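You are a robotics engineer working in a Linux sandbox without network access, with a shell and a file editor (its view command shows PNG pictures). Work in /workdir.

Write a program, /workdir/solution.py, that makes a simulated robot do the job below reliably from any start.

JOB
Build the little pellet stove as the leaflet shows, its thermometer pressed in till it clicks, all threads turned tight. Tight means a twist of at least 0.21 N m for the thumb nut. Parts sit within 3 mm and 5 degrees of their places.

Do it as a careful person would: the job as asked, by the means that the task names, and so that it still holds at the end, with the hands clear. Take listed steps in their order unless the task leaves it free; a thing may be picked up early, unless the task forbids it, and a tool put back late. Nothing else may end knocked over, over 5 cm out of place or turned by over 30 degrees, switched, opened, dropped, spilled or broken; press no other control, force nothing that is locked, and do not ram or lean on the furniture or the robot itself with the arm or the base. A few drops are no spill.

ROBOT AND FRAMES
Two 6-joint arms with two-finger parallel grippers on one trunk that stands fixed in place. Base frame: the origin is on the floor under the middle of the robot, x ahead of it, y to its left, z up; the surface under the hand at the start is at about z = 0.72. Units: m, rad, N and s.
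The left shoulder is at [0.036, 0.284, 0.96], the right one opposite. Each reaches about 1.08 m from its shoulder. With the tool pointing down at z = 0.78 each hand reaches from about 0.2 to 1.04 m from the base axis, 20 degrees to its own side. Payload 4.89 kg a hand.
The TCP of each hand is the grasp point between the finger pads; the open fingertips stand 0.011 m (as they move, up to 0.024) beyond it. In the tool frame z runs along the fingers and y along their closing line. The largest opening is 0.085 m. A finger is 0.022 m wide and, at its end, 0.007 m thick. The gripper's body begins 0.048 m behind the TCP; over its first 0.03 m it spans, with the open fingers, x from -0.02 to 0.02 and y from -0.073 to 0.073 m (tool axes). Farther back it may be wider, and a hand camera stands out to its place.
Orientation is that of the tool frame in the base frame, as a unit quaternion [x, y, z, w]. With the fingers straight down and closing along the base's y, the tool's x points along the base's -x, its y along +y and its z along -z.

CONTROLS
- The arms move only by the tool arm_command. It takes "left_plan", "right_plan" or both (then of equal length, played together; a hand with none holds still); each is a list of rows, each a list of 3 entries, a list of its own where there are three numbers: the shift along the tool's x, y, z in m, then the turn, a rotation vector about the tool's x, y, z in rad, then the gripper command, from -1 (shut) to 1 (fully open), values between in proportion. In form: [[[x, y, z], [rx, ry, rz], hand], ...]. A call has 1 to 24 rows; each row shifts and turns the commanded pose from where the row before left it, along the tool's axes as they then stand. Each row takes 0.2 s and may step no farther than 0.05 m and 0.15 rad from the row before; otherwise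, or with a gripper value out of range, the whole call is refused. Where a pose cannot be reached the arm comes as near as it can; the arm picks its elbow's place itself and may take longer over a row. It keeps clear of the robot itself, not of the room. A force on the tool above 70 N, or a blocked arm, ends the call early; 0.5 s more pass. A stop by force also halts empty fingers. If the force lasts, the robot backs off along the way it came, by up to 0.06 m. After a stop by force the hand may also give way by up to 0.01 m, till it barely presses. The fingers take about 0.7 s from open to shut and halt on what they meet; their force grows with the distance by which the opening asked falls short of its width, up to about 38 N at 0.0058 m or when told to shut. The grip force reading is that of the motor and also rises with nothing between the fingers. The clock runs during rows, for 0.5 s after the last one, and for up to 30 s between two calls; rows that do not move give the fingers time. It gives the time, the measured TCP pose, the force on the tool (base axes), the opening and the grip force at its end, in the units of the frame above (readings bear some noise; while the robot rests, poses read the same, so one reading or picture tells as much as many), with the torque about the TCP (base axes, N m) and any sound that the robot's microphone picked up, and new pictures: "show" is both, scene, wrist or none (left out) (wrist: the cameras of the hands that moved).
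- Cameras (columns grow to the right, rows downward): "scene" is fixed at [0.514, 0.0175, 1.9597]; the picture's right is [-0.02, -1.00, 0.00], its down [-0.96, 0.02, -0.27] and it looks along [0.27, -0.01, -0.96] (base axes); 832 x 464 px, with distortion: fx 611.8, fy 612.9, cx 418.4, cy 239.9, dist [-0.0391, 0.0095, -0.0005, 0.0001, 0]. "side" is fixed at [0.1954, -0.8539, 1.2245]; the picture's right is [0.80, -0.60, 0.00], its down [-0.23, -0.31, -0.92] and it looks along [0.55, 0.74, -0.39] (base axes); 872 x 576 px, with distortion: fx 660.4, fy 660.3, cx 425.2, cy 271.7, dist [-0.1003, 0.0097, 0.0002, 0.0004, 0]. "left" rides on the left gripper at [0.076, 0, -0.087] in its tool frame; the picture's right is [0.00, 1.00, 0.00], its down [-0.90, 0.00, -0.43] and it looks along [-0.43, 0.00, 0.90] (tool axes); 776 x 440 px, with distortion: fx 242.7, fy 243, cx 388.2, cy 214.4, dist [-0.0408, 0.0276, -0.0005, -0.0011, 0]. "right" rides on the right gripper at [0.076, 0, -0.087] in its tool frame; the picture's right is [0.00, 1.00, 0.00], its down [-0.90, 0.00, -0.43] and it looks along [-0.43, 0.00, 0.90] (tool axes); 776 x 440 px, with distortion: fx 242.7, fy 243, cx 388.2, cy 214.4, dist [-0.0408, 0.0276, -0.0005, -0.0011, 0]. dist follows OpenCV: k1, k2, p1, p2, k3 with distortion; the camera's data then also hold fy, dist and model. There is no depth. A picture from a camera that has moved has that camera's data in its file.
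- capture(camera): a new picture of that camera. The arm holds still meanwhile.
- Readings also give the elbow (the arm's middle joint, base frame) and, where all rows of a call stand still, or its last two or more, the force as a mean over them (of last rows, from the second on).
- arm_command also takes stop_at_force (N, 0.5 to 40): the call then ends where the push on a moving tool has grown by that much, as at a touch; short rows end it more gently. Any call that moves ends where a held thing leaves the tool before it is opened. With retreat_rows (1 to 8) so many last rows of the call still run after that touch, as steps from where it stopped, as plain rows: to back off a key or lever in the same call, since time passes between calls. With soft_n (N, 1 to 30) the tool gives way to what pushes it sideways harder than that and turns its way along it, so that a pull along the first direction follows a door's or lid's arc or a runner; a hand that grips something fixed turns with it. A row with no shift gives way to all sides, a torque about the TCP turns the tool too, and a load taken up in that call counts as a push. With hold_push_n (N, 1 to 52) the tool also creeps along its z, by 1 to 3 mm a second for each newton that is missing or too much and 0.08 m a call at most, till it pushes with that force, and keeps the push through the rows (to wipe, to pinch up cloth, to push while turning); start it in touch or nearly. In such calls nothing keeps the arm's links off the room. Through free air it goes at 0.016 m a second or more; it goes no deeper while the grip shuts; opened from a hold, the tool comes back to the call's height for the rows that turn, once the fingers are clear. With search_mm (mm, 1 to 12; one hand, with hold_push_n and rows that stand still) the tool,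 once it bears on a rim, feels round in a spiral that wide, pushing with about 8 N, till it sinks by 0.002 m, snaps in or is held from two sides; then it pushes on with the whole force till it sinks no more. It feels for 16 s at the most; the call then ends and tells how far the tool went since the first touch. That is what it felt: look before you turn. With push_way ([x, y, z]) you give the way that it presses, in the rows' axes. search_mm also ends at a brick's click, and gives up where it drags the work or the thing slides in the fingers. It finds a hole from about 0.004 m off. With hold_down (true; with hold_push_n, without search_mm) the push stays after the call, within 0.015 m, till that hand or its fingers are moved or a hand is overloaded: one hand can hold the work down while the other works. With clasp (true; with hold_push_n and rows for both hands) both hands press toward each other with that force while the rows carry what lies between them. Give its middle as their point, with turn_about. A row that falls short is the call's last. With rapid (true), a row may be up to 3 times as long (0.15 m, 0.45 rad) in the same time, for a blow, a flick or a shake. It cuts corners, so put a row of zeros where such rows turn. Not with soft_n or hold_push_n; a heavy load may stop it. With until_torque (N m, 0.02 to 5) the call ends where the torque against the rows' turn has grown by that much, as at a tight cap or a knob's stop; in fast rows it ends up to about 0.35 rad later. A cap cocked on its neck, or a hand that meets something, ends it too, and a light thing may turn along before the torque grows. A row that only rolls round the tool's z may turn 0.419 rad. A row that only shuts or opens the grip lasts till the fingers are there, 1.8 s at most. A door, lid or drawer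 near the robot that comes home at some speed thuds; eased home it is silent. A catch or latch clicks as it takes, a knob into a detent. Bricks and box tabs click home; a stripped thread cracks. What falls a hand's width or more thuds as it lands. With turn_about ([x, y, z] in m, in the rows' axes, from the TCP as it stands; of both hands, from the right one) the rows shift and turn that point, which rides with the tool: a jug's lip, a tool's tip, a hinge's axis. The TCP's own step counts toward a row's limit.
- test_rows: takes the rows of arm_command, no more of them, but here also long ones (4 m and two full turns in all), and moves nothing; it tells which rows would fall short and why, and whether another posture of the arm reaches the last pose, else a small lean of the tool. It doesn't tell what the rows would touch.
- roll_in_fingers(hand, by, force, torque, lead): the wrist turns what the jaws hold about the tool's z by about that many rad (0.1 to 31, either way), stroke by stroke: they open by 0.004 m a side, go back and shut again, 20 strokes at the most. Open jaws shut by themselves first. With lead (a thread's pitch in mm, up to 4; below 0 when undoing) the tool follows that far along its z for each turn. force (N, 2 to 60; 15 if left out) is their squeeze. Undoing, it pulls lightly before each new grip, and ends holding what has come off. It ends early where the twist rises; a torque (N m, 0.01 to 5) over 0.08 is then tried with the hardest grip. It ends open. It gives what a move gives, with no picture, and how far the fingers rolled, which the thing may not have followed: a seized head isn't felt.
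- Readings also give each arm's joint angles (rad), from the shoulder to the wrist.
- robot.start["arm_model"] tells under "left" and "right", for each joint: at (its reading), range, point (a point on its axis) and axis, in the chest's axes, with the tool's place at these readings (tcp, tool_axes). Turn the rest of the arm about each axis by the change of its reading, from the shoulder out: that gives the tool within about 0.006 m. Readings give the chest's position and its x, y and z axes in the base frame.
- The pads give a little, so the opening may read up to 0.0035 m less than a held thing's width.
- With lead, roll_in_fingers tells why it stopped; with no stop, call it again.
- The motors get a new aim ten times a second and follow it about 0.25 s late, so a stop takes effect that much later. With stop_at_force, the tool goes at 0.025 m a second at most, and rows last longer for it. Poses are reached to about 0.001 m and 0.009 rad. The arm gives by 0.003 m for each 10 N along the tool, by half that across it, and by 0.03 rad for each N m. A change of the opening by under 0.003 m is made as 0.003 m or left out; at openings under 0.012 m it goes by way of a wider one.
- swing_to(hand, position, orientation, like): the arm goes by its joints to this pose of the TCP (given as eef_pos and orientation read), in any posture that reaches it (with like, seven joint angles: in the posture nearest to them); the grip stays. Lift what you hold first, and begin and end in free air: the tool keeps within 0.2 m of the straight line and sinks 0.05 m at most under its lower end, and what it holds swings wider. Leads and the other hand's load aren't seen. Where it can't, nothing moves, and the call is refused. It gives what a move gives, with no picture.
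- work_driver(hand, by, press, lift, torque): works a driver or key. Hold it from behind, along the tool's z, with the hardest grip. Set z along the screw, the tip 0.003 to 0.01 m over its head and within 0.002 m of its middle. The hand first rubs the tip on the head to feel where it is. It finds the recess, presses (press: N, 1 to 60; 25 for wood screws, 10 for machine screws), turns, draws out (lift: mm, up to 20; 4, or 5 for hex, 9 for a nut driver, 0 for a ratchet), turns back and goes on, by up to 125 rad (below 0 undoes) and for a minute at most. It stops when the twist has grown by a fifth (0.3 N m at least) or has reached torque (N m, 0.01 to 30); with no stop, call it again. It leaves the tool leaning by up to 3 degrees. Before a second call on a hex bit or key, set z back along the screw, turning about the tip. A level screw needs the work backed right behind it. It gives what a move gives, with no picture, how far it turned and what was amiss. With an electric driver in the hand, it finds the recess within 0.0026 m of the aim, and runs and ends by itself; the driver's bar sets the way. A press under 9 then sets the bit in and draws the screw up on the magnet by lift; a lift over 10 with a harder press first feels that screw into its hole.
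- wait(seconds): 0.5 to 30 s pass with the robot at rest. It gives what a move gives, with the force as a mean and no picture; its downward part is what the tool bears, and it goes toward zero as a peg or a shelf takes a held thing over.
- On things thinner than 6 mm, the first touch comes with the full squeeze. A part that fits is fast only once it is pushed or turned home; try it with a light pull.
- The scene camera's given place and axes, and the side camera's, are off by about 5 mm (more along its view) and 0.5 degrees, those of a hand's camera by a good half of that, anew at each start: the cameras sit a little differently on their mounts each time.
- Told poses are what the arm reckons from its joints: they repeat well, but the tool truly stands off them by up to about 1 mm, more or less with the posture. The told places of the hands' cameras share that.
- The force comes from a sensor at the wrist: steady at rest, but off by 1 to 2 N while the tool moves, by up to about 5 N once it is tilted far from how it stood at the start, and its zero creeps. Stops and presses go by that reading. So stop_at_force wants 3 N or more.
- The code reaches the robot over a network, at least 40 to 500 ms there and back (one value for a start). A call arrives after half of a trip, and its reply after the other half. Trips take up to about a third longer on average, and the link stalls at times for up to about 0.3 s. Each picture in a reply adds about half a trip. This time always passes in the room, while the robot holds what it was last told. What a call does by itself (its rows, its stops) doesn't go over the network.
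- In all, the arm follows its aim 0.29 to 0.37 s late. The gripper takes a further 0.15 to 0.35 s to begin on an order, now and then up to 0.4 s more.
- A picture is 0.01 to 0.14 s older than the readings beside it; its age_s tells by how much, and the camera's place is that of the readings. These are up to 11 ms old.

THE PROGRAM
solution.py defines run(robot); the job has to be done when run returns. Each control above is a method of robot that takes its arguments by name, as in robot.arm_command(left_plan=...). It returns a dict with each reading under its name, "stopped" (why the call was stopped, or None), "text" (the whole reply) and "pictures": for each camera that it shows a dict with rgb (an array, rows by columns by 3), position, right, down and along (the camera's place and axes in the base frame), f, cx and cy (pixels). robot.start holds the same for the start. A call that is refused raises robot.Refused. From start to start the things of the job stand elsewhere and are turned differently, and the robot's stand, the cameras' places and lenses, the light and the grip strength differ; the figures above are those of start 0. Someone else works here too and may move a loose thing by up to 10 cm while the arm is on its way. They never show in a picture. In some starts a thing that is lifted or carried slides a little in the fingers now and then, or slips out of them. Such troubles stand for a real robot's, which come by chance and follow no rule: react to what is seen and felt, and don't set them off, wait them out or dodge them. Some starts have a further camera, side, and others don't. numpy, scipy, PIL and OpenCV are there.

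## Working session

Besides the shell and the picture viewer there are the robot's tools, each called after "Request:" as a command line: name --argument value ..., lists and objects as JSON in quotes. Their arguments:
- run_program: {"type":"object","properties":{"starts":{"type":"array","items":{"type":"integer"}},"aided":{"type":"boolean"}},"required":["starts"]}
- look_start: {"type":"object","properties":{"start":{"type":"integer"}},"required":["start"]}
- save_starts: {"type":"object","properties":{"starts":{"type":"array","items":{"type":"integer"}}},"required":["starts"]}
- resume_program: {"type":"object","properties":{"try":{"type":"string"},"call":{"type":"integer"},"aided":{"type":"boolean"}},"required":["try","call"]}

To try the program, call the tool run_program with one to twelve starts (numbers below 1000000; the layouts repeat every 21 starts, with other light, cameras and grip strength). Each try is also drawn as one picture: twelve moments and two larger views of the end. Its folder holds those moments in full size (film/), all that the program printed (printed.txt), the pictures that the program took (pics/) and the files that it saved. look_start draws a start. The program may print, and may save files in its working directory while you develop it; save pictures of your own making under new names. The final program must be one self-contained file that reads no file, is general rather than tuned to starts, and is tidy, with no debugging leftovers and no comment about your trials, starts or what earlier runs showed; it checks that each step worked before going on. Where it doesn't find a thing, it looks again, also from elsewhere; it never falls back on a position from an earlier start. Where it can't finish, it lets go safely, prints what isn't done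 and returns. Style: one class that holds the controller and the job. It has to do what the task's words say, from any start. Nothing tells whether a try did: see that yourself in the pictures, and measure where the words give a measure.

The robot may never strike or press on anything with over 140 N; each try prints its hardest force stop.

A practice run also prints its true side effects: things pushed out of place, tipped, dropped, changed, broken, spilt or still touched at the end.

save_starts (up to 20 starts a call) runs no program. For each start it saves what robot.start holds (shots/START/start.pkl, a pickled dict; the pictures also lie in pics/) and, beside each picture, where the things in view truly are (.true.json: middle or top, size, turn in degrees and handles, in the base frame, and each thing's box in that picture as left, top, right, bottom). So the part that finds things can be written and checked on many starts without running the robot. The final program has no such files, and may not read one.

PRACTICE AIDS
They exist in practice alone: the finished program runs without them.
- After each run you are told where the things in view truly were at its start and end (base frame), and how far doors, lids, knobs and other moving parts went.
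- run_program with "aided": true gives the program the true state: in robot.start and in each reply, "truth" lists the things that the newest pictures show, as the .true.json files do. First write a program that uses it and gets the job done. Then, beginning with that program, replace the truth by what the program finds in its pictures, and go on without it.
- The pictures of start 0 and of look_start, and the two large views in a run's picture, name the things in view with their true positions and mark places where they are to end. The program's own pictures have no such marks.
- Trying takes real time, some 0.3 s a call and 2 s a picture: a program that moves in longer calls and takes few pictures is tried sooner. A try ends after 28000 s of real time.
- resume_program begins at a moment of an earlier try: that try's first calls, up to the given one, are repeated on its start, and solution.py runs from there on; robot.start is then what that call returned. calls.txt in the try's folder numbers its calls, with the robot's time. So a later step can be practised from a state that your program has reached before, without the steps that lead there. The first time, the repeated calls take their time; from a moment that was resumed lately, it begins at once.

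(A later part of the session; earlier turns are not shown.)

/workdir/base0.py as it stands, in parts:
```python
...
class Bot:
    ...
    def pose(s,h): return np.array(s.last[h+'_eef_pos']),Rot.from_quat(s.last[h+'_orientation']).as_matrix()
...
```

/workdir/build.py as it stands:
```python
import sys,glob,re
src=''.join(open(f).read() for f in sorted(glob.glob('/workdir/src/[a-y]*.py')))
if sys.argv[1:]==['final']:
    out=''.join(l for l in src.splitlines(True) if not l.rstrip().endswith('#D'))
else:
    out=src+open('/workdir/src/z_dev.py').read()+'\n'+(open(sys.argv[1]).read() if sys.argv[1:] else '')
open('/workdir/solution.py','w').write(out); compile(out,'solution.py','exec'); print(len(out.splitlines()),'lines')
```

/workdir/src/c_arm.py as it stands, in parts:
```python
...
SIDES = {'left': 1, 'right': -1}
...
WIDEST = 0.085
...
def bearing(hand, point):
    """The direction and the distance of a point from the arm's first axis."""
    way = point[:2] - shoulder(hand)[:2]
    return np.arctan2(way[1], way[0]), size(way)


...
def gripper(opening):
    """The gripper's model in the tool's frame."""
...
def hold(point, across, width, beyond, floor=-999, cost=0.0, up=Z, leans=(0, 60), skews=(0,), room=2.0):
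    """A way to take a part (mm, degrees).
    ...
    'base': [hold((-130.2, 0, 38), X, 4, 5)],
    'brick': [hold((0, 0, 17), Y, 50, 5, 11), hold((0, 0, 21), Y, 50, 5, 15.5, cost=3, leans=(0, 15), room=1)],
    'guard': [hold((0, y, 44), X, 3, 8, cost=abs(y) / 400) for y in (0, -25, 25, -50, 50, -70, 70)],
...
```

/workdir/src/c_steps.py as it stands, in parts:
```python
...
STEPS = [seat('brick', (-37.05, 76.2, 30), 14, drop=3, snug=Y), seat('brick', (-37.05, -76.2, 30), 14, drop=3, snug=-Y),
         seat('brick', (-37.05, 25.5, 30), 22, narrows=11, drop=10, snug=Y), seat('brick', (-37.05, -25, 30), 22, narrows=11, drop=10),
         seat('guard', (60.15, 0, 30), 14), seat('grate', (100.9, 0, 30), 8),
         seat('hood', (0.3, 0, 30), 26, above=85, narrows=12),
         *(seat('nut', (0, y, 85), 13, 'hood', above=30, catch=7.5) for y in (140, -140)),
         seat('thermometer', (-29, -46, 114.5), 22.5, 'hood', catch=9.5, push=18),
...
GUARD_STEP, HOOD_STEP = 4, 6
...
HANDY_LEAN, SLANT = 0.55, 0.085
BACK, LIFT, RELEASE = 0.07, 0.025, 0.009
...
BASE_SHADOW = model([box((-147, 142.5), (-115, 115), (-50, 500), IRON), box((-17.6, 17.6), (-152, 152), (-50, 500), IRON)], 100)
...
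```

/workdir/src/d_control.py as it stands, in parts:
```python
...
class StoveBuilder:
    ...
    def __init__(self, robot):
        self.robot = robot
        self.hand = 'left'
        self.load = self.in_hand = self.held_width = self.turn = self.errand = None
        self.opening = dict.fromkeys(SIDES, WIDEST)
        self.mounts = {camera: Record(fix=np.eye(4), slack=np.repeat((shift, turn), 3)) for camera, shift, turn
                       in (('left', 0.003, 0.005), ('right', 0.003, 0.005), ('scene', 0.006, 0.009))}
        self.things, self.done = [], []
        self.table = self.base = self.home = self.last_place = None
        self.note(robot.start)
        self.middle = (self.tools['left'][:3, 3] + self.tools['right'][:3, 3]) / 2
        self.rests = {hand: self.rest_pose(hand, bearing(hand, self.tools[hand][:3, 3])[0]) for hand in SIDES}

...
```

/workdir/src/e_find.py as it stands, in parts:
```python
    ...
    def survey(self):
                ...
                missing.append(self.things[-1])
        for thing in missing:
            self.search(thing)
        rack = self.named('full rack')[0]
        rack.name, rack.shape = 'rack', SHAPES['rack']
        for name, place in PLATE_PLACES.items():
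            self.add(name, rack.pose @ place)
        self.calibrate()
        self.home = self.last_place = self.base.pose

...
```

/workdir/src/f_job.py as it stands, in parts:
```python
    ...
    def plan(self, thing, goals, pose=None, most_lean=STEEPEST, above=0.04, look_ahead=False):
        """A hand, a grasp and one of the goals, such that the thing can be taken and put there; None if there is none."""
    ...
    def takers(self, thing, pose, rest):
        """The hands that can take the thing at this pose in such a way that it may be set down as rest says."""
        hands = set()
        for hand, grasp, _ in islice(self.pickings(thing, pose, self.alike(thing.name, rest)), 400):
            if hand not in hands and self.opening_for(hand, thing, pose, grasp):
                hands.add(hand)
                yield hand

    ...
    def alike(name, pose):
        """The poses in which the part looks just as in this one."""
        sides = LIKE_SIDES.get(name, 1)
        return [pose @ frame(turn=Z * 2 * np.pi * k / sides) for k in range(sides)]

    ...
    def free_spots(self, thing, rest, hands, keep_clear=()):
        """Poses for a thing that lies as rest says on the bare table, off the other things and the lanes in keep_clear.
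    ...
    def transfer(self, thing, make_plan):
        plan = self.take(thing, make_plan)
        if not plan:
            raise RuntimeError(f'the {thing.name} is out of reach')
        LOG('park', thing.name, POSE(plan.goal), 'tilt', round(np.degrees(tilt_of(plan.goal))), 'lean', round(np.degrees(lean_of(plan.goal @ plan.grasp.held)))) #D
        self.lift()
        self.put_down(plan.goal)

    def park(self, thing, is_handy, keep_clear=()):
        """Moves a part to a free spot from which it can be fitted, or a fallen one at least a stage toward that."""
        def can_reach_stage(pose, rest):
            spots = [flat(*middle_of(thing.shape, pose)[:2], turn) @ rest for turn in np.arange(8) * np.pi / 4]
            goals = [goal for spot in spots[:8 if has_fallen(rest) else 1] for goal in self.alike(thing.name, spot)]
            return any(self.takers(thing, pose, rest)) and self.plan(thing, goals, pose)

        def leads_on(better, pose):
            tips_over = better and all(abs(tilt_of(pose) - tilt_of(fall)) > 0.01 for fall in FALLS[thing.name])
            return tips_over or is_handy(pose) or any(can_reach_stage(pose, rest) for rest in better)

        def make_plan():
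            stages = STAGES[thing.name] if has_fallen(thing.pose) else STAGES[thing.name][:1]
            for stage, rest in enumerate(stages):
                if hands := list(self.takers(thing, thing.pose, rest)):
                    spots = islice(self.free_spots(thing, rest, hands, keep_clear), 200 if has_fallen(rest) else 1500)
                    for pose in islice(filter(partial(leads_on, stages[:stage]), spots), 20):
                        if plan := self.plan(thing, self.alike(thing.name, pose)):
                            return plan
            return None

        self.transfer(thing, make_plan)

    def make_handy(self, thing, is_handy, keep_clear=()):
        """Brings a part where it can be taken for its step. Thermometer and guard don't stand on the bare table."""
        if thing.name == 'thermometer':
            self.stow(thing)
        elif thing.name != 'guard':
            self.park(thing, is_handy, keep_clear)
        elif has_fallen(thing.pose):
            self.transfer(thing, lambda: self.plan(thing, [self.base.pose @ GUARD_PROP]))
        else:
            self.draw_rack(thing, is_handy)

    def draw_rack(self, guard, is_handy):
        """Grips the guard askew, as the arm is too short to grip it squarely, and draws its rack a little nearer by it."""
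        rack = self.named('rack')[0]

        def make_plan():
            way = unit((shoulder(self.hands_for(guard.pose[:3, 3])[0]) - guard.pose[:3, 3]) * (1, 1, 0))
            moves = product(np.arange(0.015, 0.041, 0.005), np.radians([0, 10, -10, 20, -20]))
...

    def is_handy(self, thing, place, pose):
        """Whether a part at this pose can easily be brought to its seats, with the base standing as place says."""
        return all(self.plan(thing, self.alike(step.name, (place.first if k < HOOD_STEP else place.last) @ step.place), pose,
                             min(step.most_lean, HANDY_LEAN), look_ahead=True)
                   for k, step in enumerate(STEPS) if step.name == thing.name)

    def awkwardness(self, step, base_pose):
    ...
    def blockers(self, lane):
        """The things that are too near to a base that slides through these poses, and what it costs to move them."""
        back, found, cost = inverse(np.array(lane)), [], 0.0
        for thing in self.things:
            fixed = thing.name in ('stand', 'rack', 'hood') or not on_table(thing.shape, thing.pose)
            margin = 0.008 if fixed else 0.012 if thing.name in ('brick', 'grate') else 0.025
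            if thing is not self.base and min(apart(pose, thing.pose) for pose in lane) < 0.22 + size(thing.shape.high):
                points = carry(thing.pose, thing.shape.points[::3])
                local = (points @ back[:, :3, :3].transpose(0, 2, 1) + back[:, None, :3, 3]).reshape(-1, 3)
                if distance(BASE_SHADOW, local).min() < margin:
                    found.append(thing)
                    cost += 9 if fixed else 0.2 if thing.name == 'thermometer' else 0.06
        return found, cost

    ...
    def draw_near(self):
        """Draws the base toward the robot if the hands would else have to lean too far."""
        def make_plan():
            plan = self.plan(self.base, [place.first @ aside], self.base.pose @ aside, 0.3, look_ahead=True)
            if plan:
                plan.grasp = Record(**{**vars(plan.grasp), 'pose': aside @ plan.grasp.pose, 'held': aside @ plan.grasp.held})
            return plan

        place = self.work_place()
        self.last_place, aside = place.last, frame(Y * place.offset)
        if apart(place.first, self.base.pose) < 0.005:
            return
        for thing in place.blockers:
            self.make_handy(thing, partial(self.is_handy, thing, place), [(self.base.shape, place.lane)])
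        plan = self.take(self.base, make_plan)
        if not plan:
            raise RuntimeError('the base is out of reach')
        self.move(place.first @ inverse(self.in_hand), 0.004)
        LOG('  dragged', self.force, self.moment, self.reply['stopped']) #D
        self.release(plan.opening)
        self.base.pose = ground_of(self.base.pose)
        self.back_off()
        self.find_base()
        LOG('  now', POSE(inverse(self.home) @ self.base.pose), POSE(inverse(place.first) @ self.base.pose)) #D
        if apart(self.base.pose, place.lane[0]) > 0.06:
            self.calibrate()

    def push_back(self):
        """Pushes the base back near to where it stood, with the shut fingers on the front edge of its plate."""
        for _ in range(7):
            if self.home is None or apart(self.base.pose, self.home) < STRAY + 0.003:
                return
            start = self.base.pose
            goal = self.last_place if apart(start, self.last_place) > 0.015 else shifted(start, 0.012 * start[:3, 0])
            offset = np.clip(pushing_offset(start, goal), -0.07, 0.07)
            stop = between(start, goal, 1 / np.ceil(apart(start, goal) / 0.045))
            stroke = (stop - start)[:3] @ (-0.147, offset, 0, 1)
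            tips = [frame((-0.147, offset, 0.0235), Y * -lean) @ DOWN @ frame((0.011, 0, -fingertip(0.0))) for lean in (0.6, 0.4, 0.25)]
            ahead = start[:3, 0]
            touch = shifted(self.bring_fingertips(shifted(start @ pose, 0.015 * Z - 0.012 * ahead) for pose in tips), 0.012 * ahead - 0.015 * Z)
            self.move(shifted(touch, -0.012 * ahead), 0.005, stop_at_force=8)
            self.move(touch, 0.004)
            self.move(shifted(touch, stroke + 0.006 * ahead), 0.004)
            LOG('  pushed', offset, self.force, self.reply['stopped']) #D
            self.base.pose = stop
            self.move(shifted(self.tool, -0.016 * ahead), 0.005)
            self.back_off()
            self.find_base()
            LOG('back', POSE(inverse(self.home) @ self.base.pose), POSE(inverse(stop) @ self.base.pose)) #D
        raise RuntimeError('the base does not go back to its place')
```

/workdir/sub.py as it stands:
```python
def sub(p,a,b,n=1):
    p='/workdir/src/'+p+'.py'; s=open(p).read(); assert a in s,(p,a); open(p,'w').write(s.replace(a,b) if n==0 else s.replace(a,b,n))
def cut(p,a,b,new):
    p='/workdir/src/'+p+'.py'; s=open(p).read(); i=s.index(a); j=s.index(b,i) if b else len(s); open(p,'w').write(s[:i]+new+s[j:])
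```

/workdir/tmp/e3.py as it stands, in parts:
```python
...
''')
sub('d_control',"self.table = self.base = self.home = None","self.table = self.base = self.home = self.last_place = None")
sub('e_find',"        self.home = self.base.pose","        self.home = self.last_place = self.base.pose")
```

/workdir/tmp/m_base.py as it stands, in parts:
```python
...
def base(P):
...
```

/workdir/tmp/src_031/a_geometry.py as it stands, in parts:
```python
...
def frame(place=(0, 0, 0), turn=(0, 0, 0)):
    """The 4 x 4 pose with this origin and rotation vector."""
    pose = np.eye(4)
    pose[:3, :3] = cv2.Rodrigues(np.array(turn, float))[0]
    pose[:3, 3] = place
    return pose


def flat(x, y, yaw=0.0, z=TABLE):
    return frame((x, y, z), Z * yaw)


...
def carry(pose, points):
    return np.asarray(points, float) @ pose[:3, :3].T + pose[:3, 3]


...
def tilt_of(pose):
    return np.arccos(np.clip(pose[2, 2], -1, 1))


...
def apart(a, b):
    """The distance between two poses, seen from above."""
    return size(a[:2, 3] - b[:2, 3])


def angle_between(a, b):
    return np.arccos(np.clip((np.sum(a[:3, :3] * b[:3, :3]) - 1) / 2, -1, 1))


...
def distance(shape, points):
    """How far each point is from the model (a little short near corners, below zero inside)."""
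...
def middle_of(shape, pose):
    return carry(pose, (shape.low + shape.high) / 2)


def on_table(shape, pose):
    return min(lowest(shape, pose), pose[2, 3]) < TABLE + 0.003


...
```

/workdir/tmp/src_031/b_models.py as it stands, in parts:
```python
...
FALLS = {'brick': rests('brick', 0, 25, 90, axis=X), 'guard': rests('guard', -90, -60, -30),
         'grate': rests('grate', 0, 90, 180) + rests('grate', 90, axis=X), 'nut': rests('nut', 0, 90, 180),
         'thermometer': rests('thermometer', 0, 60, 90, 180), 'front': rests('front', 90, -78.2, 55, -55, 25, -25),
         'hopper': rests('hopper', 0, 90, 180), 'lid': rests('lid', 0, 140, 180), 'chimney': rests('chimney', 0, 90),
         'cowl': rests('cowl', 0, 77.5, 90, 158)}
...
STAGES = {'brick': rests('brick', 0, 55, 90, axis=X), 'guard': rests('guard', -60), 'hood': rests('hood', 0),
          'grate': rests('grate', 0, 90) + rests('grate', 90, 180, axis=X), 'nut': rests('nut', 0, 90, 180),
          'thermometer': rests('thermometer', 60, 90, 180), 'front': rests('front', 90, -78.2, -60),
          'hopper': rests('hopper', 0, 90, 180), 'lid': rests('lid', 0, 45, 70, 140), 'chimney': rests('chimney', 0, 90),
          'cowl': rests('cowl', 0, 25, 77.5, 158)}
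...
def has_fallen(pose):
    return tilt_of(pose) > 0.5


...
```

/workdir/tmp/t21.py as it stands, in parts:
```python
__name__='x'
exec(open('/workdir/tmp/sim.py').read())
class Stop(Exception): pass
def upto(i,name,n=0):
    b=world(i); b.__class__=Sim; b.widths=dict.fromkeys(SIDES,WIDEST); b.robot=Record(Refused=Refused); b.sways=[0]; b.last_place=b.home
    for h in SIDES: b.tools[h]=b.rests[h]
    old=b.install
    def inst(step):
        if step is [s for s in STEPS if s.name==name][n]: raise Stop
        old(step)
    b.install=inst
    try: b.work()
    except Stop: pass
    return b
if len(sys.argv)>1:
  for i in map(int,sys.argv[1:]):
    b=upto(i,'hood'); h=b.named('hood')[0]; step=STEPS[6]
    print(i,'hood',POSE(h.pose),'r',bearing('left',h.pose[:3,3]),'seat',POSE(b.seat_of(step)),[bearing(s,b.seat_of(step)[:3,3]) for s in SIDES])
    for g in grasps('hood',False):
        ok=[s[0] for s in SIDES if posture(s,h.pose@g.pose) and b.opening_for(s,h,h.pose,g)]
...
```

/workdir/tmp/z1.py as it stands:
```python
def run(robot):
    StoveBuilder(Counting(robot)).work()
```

```bash
cd /workdir; cat > tmp/e1.py <<'E'
exec(open('/workdir/sub.py').read())
cut('f_job','    def park(self','    def make_handy(','''    def park(self, thing, is_handy, keep_clear=()):
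        """Moves a part to a free spot from which it can be fitted, or at least a stage toward that."""
        def can_reach_stage(pose, rest):
            spots = [flat(*middle_of(thing.shape, pose)[:2], turn) @ rest for turn in np.arange(8) * np.pi / 4]
            goals = [goal for spot in spots[:8 if has_fallen(rest) else 1] for goal in self.alike(thing.name, spot)]
            return any(self.takers(thing, pose, rest)) and self.plan(thing, goals, pose)

        def leads_on(better, pose):
            tips_over = better and all(abs(tilt_of(pose) - tilt_of(fall)) > 0.01 for fall in FALLS[thing.name])
            return tips_over or is_handy(pose) or any(can_reach_stage(pose, rest) for rest in better)

        def way_left(pose):
            """Grows with the distance from the nearer arm, and as the hood turns its back on that arm."""
            heading, radius = min((bearing(hand, pose[:3, 3]) for hand in SIDES), key=lambda way: way[1])
            return radius + 0.1 * (thing.name == 'hood') * angle_between(pose, frame(turn=Z * heading))

        def goals():
            stages = STAGES[thing.name] if has_fallen(thing.pose) else STAGES[thing.name][:1]
            for stage, rest in enumerate(stages):
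                if hands := list(self.takers(thing, thing.pose, rest)):
                    spots = list(islice(self.free_spots(thing, rest, hands, keep_clear), 200 if has_fallen(rest) else 1500))
                    yield from islice(filter(partial(leads_on, stages[:stage]), spots), 20 if has_fallen(thing.pose) else 300)
                    if not has_fallen(thing.pose):
                        yield from sorted((pose for pose in spots if way_left(pose) < way_left(thing.pose) - 0.04), key=way_left)

        self.make_room(thing)
        self.transfer(thing, lambda: next(filter(None, (self.plan(thing, self.alike(thing.name, pose)) for pose in goals())), None))

    def make_room(self, thing):
        """If the hands can't get at a part, moves the neighbour that is in their way."""
        def some_plan():
            return self.plan(thing, [thing.pose], look_ahead=True)

        others = [t for t in self.things if t.name in STAGES and t is not thing and t.known and on_table(t.shape, t.pose)]
        for other in [] if some_plan() else sorted(others, key=lambda other: apart(other.pose, thing.pose))[:3]:
            other.known = False
            plan, other.known = some_plan(), True
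            if plan and self.plan(other, [other.pose], look_ahead=True):
                way = [thing.pose @ plan.grasp.pose @ frame(Z * -back) for back in (0, BACK)]
                self.make_handy(other, partial(self.is_handy, other), [(gripper(WIDEST), way)])
                return

''')
sub('f_job','''    def is_handy(self, thing, place, pose):
        """Whether a part at this pose can easily be brought to its seats, with the base standing as place says."""
        return all(self.plan(thing, self.alike(step.name, (place.first if k < HOOD_STEP else place.last) @ step.place), pose,
                             min(step.most_lean, HANDY_LEAN), look_ahead=True)
                   for k, step in enumerate(STEPS) if step.name == thing.name)
''','''    def is_handy(self, thing, pose):
        """Whether a part at this pose can easily be brought to a seat of its kind when its turn comes."""
        return any(self.plan(thing, self.alike(step.name, self.places[k >= HOOD_STEP] @ step.place), pose,
                             min(step.most_lean, HANDY_LEAN), look_ahead=True)
                   for k, step in enumerate(STEPS) if step.name == thing.name and k >= len(self.done))
''')
sub('f_job','''                points = carry(thing.pose, thing.shape.points[::3])
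                local = (points @ back[:, :3, :3].transpose(0, 2, 1) + back[:, None, :3, 3]).reshape(-1, 3)
                if distance(BASE_SHADOW, local).min() < margin:
''','''                points = carry(thing.pose, thing.shape.points[::3])
                local = (points @ back[:, :3, :3].transpose(0, 2, 1) + back[:, None, :3, 3]).reshape(-1, 3)
                hemmed_in = thing.name == 'brick' and np.any(np.all(abs((back @ thing.pose)[:, :2, 3]) < (0.212, 0.135), 1))
                if hemmed_in or distance(BASE_SHADOW, local).min() < margin:
''')
sub('f_job','''        self.last_place, aside = place.last, frame(Y * place.offset)''','''        self.places, aside = (place.first, place.last), frame(Y * place.offset)''')
sub('f_job','partial(self.is_handy, thing, place)','partial(self.is_handy, thing)')
sub('f_job','goal = self.last_place if apart(start, self.last_place) > 0.015','goal = self.places[1] if apart(start, self.places[1]) > 0.015')
sub('d_control','self.home = self.last_place = None','self.home = self.places = None')
sub('e_find','        self.home = self.last_place = self.base.pose','        self.home, self.places = self.base.pose, (self.base.pose,) * 2')
sub('c_arm',"""    'brick': [hold((0, 0, 17), Y, 50, 5, 11), hold((0, 0, 21), Y, 50, 5, 15.5, cost=3, leans=(0, 15), room=1)],""",
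"""    'brick': [*(hold((x, 0, 17), Y, 50, 5, 11, cost=abs(x) / 6) for x in (0, -30, 30)),
              hold((0, 0, 21), Y, 50, 5, 15.5, cost=3, leans=(0, 15), room=1)],""")
E
cat sub.py; python3 tmp/e1.py; sed -i 's/b.last_place=b.home/b.places=(b.home,b.home)/' tmp/sim.py tmp/t21.py
(OMP_NUM_THREADS=1 timeout 560 ./py tmp/sim.py 1 3 6 2 9 0 > tmp/sim_a.txt 2>&1 &) ; OMP_NUM_THREADS=1 timeout 560 ./py tmp/sim.py 19 14 11 15 20 > tmp/sim_b.txt 2>&1; sleep 25; cat tmp/sim_a.txt tmp/sim_b.txt | cut -c1-170
```

```text
def sub(p,a,b,n=1):
    p='/workdir/src/'+p+'.py'; s=open(p).read(); assert a in s,(p,a); open(p,'w').write(s.replace(a,b) if n==0 else s.replace(a,b,n))
def cut(p,a,b,new):
    p='/workdir/src/'+p+'.py'; s=open(p).read(); i=s.index(a); j=s.index(b,i) if b else len(s); open(p,'w').write(s[:i]+new+s[j:])
layout 1 missing []
     work place 0.55 (-124.4 -3.5 0.0 | 0.00 0.00 -16.73) (-38.6 -10.4 0.0 | 0.00 0.00 -15.00) -0.06 ['lid', 'nut']
     park lid (613.5 250.0 720.0 | 0.00 0.00 69.00) tilt 0 lean 0
     park nut (633.5 -10.0 720.0 | 0.00 0.00 -61.00) tilt 0 lean 0
     park hood (733.5 -270.0 720.0 | 0.00 0.00 83.00) tilt 0 lean 38
     park nut (693.5 230.0 720.0 | -0.00 -0.00 -133.00) tilt 0 lean 23
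The stove is built.
   rows 2406 base (-38.6 -10.4 0.0 | 0.00 0.00 -15.00) 47s
layout 3 missing []
     work place 0.18 (-39.7 5.6 0.0 | 0.00 0.00 -2.21) (-39.7 5.6 0.0 | 0.00 0.00 -2.21) 0 []
     park hood (743.5 -290.0 720.0 | 0.00 0.00 168.00) tilt 0 lean 52
     park nut (543.5 350.0 720.0 | 0.00 0.00 168.00) tilt 0 lean 23
The stove is built.
   rows 2115 base (-39.7 5.6 0.0 | 0.00 0.00 -2.21) 34s
layout 6 missing []
     work place 0.22 (-28.8 -10.5 0.0 | 0.00 0.00 -1.10) (-28.8 -10.5 0.0 | 0.00 0.00 -1.10) -0.06 []
     park brick (803.5 -210.0 720.0 | 0.00 0.00 -2.00) tilt 0 lean 0
     park hood (1023.5 350.0 720.0 | 0.00 0.00 -40.00) tilt 0 lean 38
     park nut (623.5 290.0 720.0 | 0.00 0.00 93.00) tilt 0 lean 38
The stove is built.
   rows 2203 base (-28.8 -10.5 0.0 | 0.00 0.00 -1.10) 35s
layout 2 missing []
     work place 0.1 (-38.1 -13.9 0.0 | 0.00 0.00 -1.44) (-38.1 -13.9 0.0 | 0.00 0.00 -1.44) -0.06 ['brick']
     park brick (573.5 20.0 720.0 | 0.00 0.00 91.00) tilt 0 lean 0
The stove is built.
   rows 1910 base (-38.1 -13.9 0.0 | 0.00 0.00 -1.44) 15s
layout 9 missing []
     work place 0.1 (-38.1 13.9 0.0 | 0.00 0.00 1.44) (-38.1 13.9 0.0 | 0.00 0.00 1.44) 0.06 ['nut']
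     park nut (573.5 110.0 720.0 | 0.00 0.00 -28.00) tilt 0 lean 0
     park nut (693.5 410.0 720.0 | -0.00 -0.00 -154.00) tilt 0 lean 30
The stove is built.
   rows 2045 base (-38.1 13.9 0.0 | 0.00 0.00 1.44) 37s
layout 0 missing []
     work place 0.24 (-39.7 5.6 0.0 | 0.00 0.00 -2.21) (-39.7 5.6 0.0 | 0.00 0.00 -2.21) 0 ['nut']
     park nut (623.5 -30.0 720.0 | -0.00 -0.00 -179.00) tilt 0 lean 0
     park nut (583.5 310.0 720.0 | 0.00 0.00 -66.00) tilt 0 lean 8
The stove is built.
   rows 2062 base (-39.7 5.6 0.0 | 0.00 0.00 -2.21) 28s
layout 19 missing []
     work place 0.3 (-36.6 5.1 0.0 | 0.00 0.00 -8.74) (-36.6 5.1 0.0 | 0.00 0.00 -8.74) -0.06 ['brick', 'lid']
     park brick (623.5 10.0 720.0 | 0.00 0.00 -66.00) tilt 0 lean 0
     park lid (643.5 270.0 720.0 | 0.00 0.00 101.00) tilt 0 lean 0
     park brick (783.5 -210.0 720.0 | 0.00 0.00 -1.00) tilt 0 lean 0
       draw rack 0.02 0.0 -0.05235987755982989
     park hood (1023.5 490.0 720.0 | 0.00 0.00 157.00) tilt 0 lean 23
     park nut (883.5 550.0 720.0 | 0.00 0.00 88.00) tilt 0 lean 15
The stove is built.
   rows 2358 base (-36.6 5.1 0.0 | 0.00 0.00 -8.74) 42s
layout 14 missing []
     work place 0.22 (-36.6 5.1 0.0 | 0.00 0.00 -8.74) (-36.6 5.1 0.0 | 0.00 0.00 -8.74) -0.06 ['brick']
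     park brick (623.5 -80.0 720.0 | 0.00 0.00 112.00) tilt 0 lean 0
     park chimney (823.5 460.0 720.0 | 0.00 0.00 160.00) tilt 0 lean 8
     park nut (703.5 500.0 720.0 | -0.00 -0.00 -101.00) tilt 0 lean 30
     park chimney (803.5 460.0 720.0 | 0.00 0.00 160.00) tilt 0 lean 0
     SETBACK the hopper is out of reach
the hopper is out of reach; trying again
     park chimney (803.5 460.0 720.0 | 0.00 0.00 160.00) tilt 0 lean 0
     SETBACK the hopper is out of reach
the hopper is out of reach; trying again
     park chimney (803.5 460.0 720.0 | 0.00 0.00 160.00) tilt 0 lean 0
     SETBACK the hopper is out of reach
the hopper is out of reach; trying again
     park chimney (803.5 460.0 720.0 | 0.00 0.00 160.00) tilt 0 lean 0
     SETBACK the hopper is out of reach
the hopper is out of reach; trying again
     park chimney (803.5 460.0 720.0 | 0.00 0.00 160.00) tilt 0 lean 0
     SETBACK the hopper is out of reach
Stopped because the hopper is out of reach. Not done: hopper, lid, chimney, cowl.
   rows 2052 base (-36.6 5.1 0.0 | 0.00 0.00 -8.74) 58s
layout 11 missing []
     work place 0.22 (-36.6 5.1 0.0 | 0.00 0.00 -8.74) (-36.6 5.1 0.0 | 0.00 0.00 -8.74) -0.06 ['brick']
     park brick (623.5 80.0 720.0 | 0.00 0.00 81.00) tilt 0 lean 0
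     park nut (863.5 500.0 720.0 | 0.00 0.00 47.00) tilt 0 lean 37
The stove is built.
   rows 2021 base (-36.6 5.1 0.0 | 0.00 0.00 -8.74) 38s
layout 15 missing []
     work place 0.49 (-124.4 -3.5 0.0 | 0.00 0.00 -16.73) (-38.6 -10.4 0.0 | 0.00 0.00 -15.00) -0.06 ['nut']
     park nut (613.5 190.0 720.0 | 0.00 0.00 23.00) tilt 0 lean 0
       draw rack 0.015 0.3490658503988659 -0.20943951023931956
     park hood (753.5 -170.0 720.0 | -0.00 -0.00 -117.00) tilt 0 lean 53
     park nut (673.5 250.0 720.0 | 0.00 0.00 39.00) tilt 0 lean 15
The stove is built.
   rows 2336 base (-38.6 -10.4 0.0 | 0.00 0.00 -15.00) 31s
layout 20 missing []
     work place 0.3 (-36.6 5.1 0.0 | 0.00 0.00 -8.74) (-36.6 5.1 0.0 | 0.00 0.00 -8.74) -0.06 ['brick', 'nut']
     park brick (623.5 130.0 720.0 | -0.00 -0.00 -98.00) tilt 0 lean 0
     park nut (563.5 230.0 720.0 | -0.00 -0.00 -116.00) tilt 0 lean 0
     park brick (803.5 -210.0 720.0 | 0.00 0.00 -8.00) tilt 0 lean 0
     park nut (783.5 570.0 720.0 | 0.00 0.00 20.00) tilt 0 lean 30
The stove is built.
   rows 2212 base (-36.6 5.1 0.0 | 0.00 0.00 -8.74) 45s
```

```bash
cd /workdir; cat > tmp/e2.py <<'E'
exec(open('/workdir/sub.py').read())
cut('f_job','    def make_room(self','    def make_handy(','''    def make_room(self, thing):
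        """If the hands can't get at a part, moves the neighbour that is in their way."""
        def plan_with(pose):
            before, other.pose = other.pose, pose
            plan, other.pose = self.plan(thing, [thing.pose], look_ahead=True), before
            return plan

        if self.plan(thing, [thing.pose], look_ahead=True):
            return
        others = [t for t in self.things if t.name in STAGES and t is not thing and t.known and on_table(t.shape, t.pose)]
        for other in sorted(others, key=lambda other: apart(other.pose, thing.pose))[:3]:
            if (plan := plan_with(frame(-Z))) and self.plan(other, [other.pose], look_ahead=True):
                way = [thing.pose @ plan.grasp.pose @ frame(Z * -back) for back in (0, 2 * BACK)]
                self.make_handy(other, lambda pose: plan_with(pose) and self.is_handy(other, pose), [(gripper(WIDEST), way)])
                return

''')
E
python3 tmp/e2.py; timeout 500 ./py tmp/sim.py 14 | cut -c1-170; python3 build.py tmp/z1.py
```

```text
layout 14 missing []
     work place 0.22 (-36.6 5.1 0.0 | 0.00 0.00 -8.74) (-36.6 5.1 0.0 | 0.00 0.00 -8.74) -0.06 ['brick']
     park brick (623.5 -80.0 720.0 | 0.00 0.00 112.00) tilt 0 lean 0
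     park chimney (843.5 520.0 720.0 | 0.00 0.00 175.00) tilt 0 lean 8
     park nut (703.5 500.0 720.0 | -0.00 -0.00 -101.00) tilt 0 lean 30
     park chimney (823.5 540.0 720.0 | -0.00 -0.00 -125.00) tilt 0 lean 8
     park hopper (1023.5 600.0 720.0 | 0.00 0.00 11.00) tilt 0 lean 45
The stove is built.
   rows 2275 base (-36.6 5.1 0.0 | 0.00 0.00 -8.74) 61s
2173 lines
```

Request:
run_program --starts '[22,61,45,34,50,35]' --aided true

```text
start 22: the program ran to its end; ended at 1466 s after 667 calls; force stops 0; side effects: none; picture: runs/032_start22/film.png
truly, at the start (base frame, m): fire brick middle [0.858, -0.071, 0.731], turned -93.0 degrees; fire brick middle [0.845, -0.159, 0.731], turned -94.0 degrees; fire brick middle [0.867, -0.233, 0.731], turned -90.0 degrees; fire brick middle [0.841, -0.321, 0.731], turned -95.0 degrees; flame guard middle [0.994, -0.19, 0.752], turned -95.0 degrees; stove front middle [1.046, -0.194, 0.775], turned -95.0 degrees; fire grate middle [0.893, -0.414, 0.738], turned 5.0 degrees; stove hood middle [1.122, 0.48, 0.786], turned 83.0 degrees; chimney pipe middle [0.769, 0.387, 0.77], turned -158.0 degrees; rain cowl middle [0.883, 0.413, 0.742], turned 147.0 degrees; pellet hopper middle [0.825, 0.526, 0.748], turned -151.0 degrees; hopper lid middle [0.724, 0.23, 0.734], turned -21.0 degrees; thumb nut middle [0.722, 0.07, 0.727], turned -136.0 degrees; thumb nut middle [0.824, 0.64, 0.727], turned -163.0 degrees; stove thermometer middle [0.63, 0.458, 0.738], turned 139.0 degrees; thermometer block middle [0.807, 0.3, 0.736], turned -90.0 degrees
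truly, at the end (base frame, m): fire brick middle [0.851, 0.037, 0.761], turned -102.0 degrees; fire brick middle [0.873, 0.137, 0.761], turned -102.0 degrees; fire brick middle [0.862, 0.087, 0.761], turned -103.0 degrees; fire brick middle [0.884, 0.186, 0.761], turned -102.0 degrees; flame guard middle [0.964, 0.091, 0.776], turned -102.0 degrees; stove front middle [1.045, -0.194, 0.775], turned -95.0 degrees; fire grate middle [1.002, 0.082, 0.768], turned 78.0 degrees; stove hood middle [0.734, -0.273, 0.786], turned -7.0 degrees; chimney pipe middle [0.769, 0.387, 0.77], turned -158.0 degrees; rain cowl middle [0.883, 0.413, 0.742], turned 147.0 degrees; pellet hopper middle [0.825, 0.526, 0.748], turned -151.0 degrees; hopper lid middle [0.712, 0.303, 0.734], turned -18.0 degrees; thumb nut middle [0.59, 0.203, 0.727], turned -136.0 degrees; thumb nut middle [0.824, 0.64, 0.727], turned -163.0 degrees; stove thermometer middle [0.63, 0.458, 0.738], turned 139.0 degrees
the guard keeps leaning; trying again
the guard keeps leaning; trying again
the guard keeps leaning; trying again
the guard keeps leaning; trying again
there is no clear way; trying again
there is no clear way; trying again
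there is no clear way; trying again
there is no clear way; trying again
Stopped because there is no clear way. Not done: hood, nut, nut, thermometer, front, hopper, lid, chimney, cowl.

start 61: the program ran to its end; ended at 1686 s after 615 calls; force stops 0; side effects: none; picture: runs/032_start61/film.png
truly, at the start (base frame, m): fire brick middle [0.644, 0.043, 0.731], turned 174.0 degrees; fire brick middle [0.741, -0.143, 0.731], turned -87.0 degrees; fire brick middle [0.785, -0.23, 0.731], turned -91.0 degrees; fire brick middle [0.784, -0.307, 0.731], turned -95.0 degrees; flame guard middle [0.974, -0.235, 0.752], turned -82.0 degrees; stove front middle [1.026, -0.227, 0.775], turned -82.0 degrees; fire grate middle [0.829, -0.426, 0.738], turned -139.0 degrees; stove hood middle [1.043, 0.496, 0.786], turned 97.0 degrees; chimney pipe middle [0.625, 0.514, 0.77], turned 12.0 degrees; rain cowl middle [0.819, 0.404, 0.742], turned -49.0 degrees; pellet hopper middle [0.72, 0.422, 0.748], turned -90.0 degrees; hopper lid middle [0.663, 0.244, 0.734], turned 11.0 degrees; thumb nut middle [0.708, 0.359, 0.727], turned -112.0 degrees; thumb nut middle [0.824, 0.609, 0.727], turned 28.0 degrees; stove thermometer middle [0.803, 0.54, 0.738], turned 123.0 degrees; thermometer block middle [0.757, 0.3, 0.736], turned -90.0 degrees
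truly, at the end (base frame, m): fire brick middle [0.817, 0.168, 0.761], turned -98.0 degrees; fire brick middle [0.826, 0.218, 0.761], turned -98.0 degrees; fire brick middle [0.811, 0.117, 0.761], turned 82.0 degrees; fire brick middle [0.804, 0.065, 0.761], turned -98.0 degrees; flame guard middle [0.91, 0.128, 0.776], turned -98.0 degrees; stove front middle [0.701, 0.157, 0.8], turned -98.0 degrees; fire grate middle [0.95, 0.122, 0.768], turned -99.0 degrees; stove hood middle [0.854, 0.136, 0.816], turned -98.0 degrees; chimney pipe middle [0.761, 0.15, 0.9], turned -26.0 degrees; rain cowl middle [0.761, 0.15, 0.961], turned -68.0 degrees; pellet hopper middle [0.951, 0.122, 0.866], turned 38.0 degrees; hopper lid middle [0.952, 0.121, 0.902], turned -11.0 degrees; thumb nut middle [0.87, 0.275, 0.812], turned 107.0 degrees; thumb nut middle [0.831, -0.002, 0.812], turned -39.0 degrees; stove thermometer middle [0.816, 0.095, 0.852], turned -94.0 degrees
The stove is built.

start 45: the program ran to its end; ended at 2126 s after 844 calls; force stops 0; side effects: none; picture: runs/032_start45/film.png
truly, at the start (base frame, m): fire brick middle [0.763, -0.167, 0.731], turned 88.0 degrees; fire brick middle [0.747, -0.254, 0.731], turned 89.0 degrees; fire brick middle [0.802, -0.34, 0.731], turned -88.0 degrees; fire brick middle [0.765, -0.41, 0.731], turned -91.0 degrees; flame guard middle [0.948, -0.278, 0.752], turned -102.0 degrees; stove front middle [1.0, -0.289, 0.775], turned -102.0 degrees; fire grate middle [0.946, -0.474, 0.738], turned -28.0 degrees; stove hood middle [1.081, 0.408, 0.786], turned 138.0 degrees; chimney pipe middle [0.547, 0.454, 0.77], turned -174.0 degrees; rain cowl middle [0.768, 0.465, 0.742], turned -161.0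 degrees; pellet hopper middle [0.806, 0.325, 0.748], turned -20.0 degrees; hopper lid middle [0.6, 0.274, 0.734], turned -18.0 degrees; thumb nut middle [0.691, 0.412, 0.727], turned -47.0 degrees; thumb nut middle [0.664, 0.507, 0.727], turned 138.0 degrees; stove thermometer middle [0.644, 0.192, 0.738], turned -66.0 degrees; thermometer block middle [0.757, 0.2, 0.736], turned -90.0 degrees
truly, at the end (base frame, m): fire brick middle [0.814, 0.114, 0.761], turned 88.0 degrees; fire brick middle [0.81, -0.04, 0.761], turned 88.0 degrees; fire brick middle [0.813, 0.064, 0.761], turned -92.0 degrees; fire brick middle [0.811, 0.012, 0.761], turned -91.0 degrees; flame guard middle [0.908, 0.033, 0.776], turned -92.0 degrees; stove front middle [0.998, -0.289, 0.775], turned -102.0 degrees; fire grate middle [0.949, 0.032, 0.768], turned 88.0 degrees; stove hood middle [0.852, 0.035, 0.817], turned -92.0 degrees; chimney pipe middle [0.547, 0.454, 0.77], turned -174.0 degrees; rain cowl middle [0.768, 0.465, 0.742], turned -161.0 degrees; pellet hopper middle [0.806, 0.325, 0.748], turned -20.0 degrees; hopper lid middle [0.6, 0.274, 0.734], turned -18.0 degrees; thumb nut middle [0.853, 0.176, 0.812], turned 73.0 degrees; thumb nut middle [0.664, 0.507, 0.727], turned 138.0 degrees; stove thermometer middle [0.644, 0.192, 0.738], turned -66.0 degrees
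the grate does not go into its place; trying again
there is no clear way; trying again
the nut does not come tight on the hood; trying again
the nut slipped out of the fingers; trying again
the nut slipped out of the fingers; trying again
the nut slipped out of the fingers; trying again
Stopped because the nut slipped out of the fingers. Not done: nut, nut, thermometer, front, hopper, lid, chimney, cowl.

start 34: the program ran to its end; ended at 1645 s after 586 calls; force stops 0; side effects: none; picture: runs/032_start34/film.png
truly, at the start (base frame, m): fire brick middle [0.655, -0.064, 0.731], turned 159.0 degrees; fire brick middle [0.803, -0.205, 0.731], turned -94.0 degrees; fire brick middle [0.809, -0.279, 0.731], turned -88.0 degrees; fire brick middle [0.801, -0.376, 0.731], turned -89.0 degrees; flame guard middle [0.956, -0.267, 0.752], turned -71.0 degrees; stove front middle [1.006, -0.25, 0.775], turned -71.0 degrees; fire grate middle [0.865, -0.498, 0.738], turned 60.0 degrees; stove hood middle [0.989, 0.416, 0.786], turned -172.0 degrees; chimney pipe middle [0.614, 0.44, 0.77], turned 65.0 degrees; rain cowl middle [0.712, 0.606, 0.742], turned -54.0 degrees; pellet hopper middle [0.688, 0.342, 0.748], turned -81.0 degrees; hopper lid middle [0.663, 0.233, 0.734], turned -143.0 degrees; thumb nut middle [0.777, 0.337, 0.727], turned 129.0 degrees; thumb nut middle [0.975, 0.615, 0.727], turned 135.0 degrees; stove thermometer middle [0.648, 0.108, 0.738], turned 115.0 degrees; thermometer block middle [0.757, 0.25, 0.736], turned -90.0 degrees
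truly, at the end (base frame, m): fire brick middle [0.828, 0.168, 0.761], turned 82.0 degrees; fire brick middle [0.813, 0.067, 0.761], turned -98.0 degrees; fire brick middle [0.821, 0.118, 0.761], turned -98.0 degrees; fire brick middle [0.807, 0.016, 0.761], turned -98.0 degrees; flame guard middle [0.913, 0.079, 0.776], turned 82.0 degrees; stove front middle [0.705, 0.106, 0.8], turned -98.0 degrees; fire grate middle [0.955, 0.072, 0.768], turned 82.0 degrees; stove hood middle [0.857, 0.086, 0.816], turned -98.0 degrees; chimney pipe middle [0.763, 0.098, 0.9], turned 44.0 degrees; rain cowl middle [0.763, 0.097, 0.962], turned -153.0 degrees; pellet hopper middle [0.954, 0.072, 0.866], turned -104.0 degrees; hopper lid middle [0.954, 0.071, 0.902], turned -151.0 degrees; thumb nut middle [0.873, 0.226, 0.812], turned 70.0 degrees; thumb nut middle [0.835, -0.052, 0.812], turned 55.0 degrees; stove thermometer middle [0.819, 0.045, 0.852], turned -95.0 degrees
The stove is built.

start 50: the program ran to its end; ended at 1656 s after 624 calls; force stops 0; side effects: none; picture: runs/032_start50/film.png
truly, at the start (base frame, m): fire brick middle [0.881, -0.073, 0.731], turned -90.0 degrees; fire brick middle [0.864, -0.179, 0.731], turned -79.0 degrees; fire brick middle [0.876, -0.321, 0.731], turned 95.0 degrees; fire brick middle [0.665, -0.206, 0.731], turned 10.0 degrees; flame guard middle [1.003, -0.251, 0.752], turned -91.0 degrees; stove front middle [1.056, -0.253, 0.775], turned -91.0 degrees; fire grate middle [0.831, -0.457, 0.738], turned -71.0 degrees; stove hood middle [1.02, 0.464, 0.786], turned -87.0 degrees; chimney pipe middle [0.701, 0.498, 0.77], turned -4.0 degrees; rain cowl middle [0.697, 0.632, 0.742], turned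 -117.0 degrees; pellet hopper middle [0.815, 0.422, 0.748], turned -100.0 degrees; hopper lid middle [0.699, 0.284, 0.734], turned 111.0 degrees; thumb nut middle [0.75, 0.564, 0.727], turned 99.0 degrees; thumb nut middle [0.82, 0.529, 0.727], turned -163.0 degrees; stove thermometer middle [0.719, 0.382, 0.738], turned -98.0 degrees; thermometer block middle [0.807, 0.3, 0.736], turned -90.0 degrees
truly, at the end (base frame, m): fire brick middle [0.858, 0.094, 0.761], turned 78.0 degrees; fire brick middle [0.848, 0.044, 0.761], turned -102.0 degrees; fire brick middle [0.869, 0.144, 0.761], turned 78.0 degrees; fire brick middle [0.879, 0.193, 0.761], turned -102.0 degrees; flame guard middle [0.96, 0.098, 0.776], turned -102.0 degrees; stove front middle [1.041, -0.253, 0.775], turned -91.0 degrees; fire grate middle [0.998, 0.091, 0.768], turned 78.0 degrees; stove hood middle [0.904, 0.111, 0.817], turned -102.0 degrees; chimney pipe middle [0.701, 0.498, 0.77], turned -4.0 degrees; rain cowl middle [0.697, 0.632, 0.742], turned -117.0 degrees; pellet hopper middle [0.815, 0.422, 0.748], turned -100.0 degrees; hopper lid middle [0.699, 0.284, 0.734], turned 111.0 degrees; thumb nut middle [0.594, -0.408, 0.727], turned -143.0 degrees; thumb nut middle [0.929, 0.248, 0.812], turned -11.0 degrees; stove thermometer middle [0.719, 0.382, 0.738], turned -98.0 degrees
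the brick slipped out of the fingers; trying again
the nut slipped out of the fingers; trying again
the nut is out of reach; trying again
the nut is out of reach; trying again
the nut is out of reach; trying again
the nut is out of reach; trying again
Stopped because the nut is out of reach. Not done: nut, thermometer, front, hopper, lid, chimney, cowl.

start 35: the program ran to its end; ended at 2096 s after 691 calls; force stops 0; side effects: none; picture: runs/032_start35/film.png
truly, at the start (base frame, m): fire brick middle [0.666, -0.073, 0.731], turned 172.0 degrees; fire brick middle [0.828, -0.139, 0.731], turned -79.0 degrees; fire brick middle [0.71, -0.252, 0.731], turned -95.0 degrees; fire brick middle [0.689, -0.4, 0.731], turned 92.0 degrees; flame guard middle [0.954, -0.281, 0.752], turned -89.0 degrees; stove front middle [1.007, -0.28, 0.775], turned -89.0 degrees; fire grate middle [0.884, -0.433, 0.738], turned -169.0 degrees; stove hood middle [0.952, 0.404, 0.786], turned -90.0 degrees; chimney pipe middle [0.728, 0.512, 0.77], turned 85.0 degrees; rain cowl middle [0.758, 0.388, 0.742], turned 40.0 degrees; pellet hopper middle [1.053, 0.63, 0.748], turned -79.0 degrees; hopper lid middle [0.621, 0.261, 0.734], turned -60.0 degrees; thumb nut middle [0.659, 0.437, 0.727], turned 6.0 degrees; thumb nut middle [0.71, 0.608, 0.727], turned -131.0 degrees; stove thermometer middle [0.722, 0.311, 0.738], turned 93.0 degrees; thermometer block middle [0.757, 0.25, 0.736], turned -90.0 degrees
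truly, at the end (base frame, m): fire brick middle [0.828, 0.168, 0.761], turned 82.0 degrees; fire brick middle [0.814, 0.067, 0.761], turned -98.0 degrees; fire brick middle [0.807, 0.016, 0.761], turned -98.0 degrees; fire brick middle [0.821, 0.118, 0.761], turned 82.0 degrees; flame guard middle [0.915, 0.079, 0.776], turned -98.0 degrees; stove front middle [0.705, 0.108, 0.8], turned -98.0 degrees; fire grate middle [0.954, 0.073, 0.768], turned -98.0 degrees; stove hood middle [0.859, 0.087, 0.816], turned -98.0 degrees; chimney pipe middle [0.766, 0.099, 0.9], turned 47.0 degrees; rain cowl middle [0.766, 0.099, 0.962], turned 18.0 degrees; pellet hopper middle [0.955, 0.073, 0.866], turned -148.0 degrees; hopper lid middle [0.955, 0.073, 0.902], turned 82.0 degrees; thumb nut middle [0.874, 0.225, 0.812], turned -74.0 degrees; thumb nut middle [0.836, -0.052, 0.813], turned 127.0 degrees; stove thermometer middle [0.821, 0.045, 0.853], turned -94.0 degrees
The stove is built.
```

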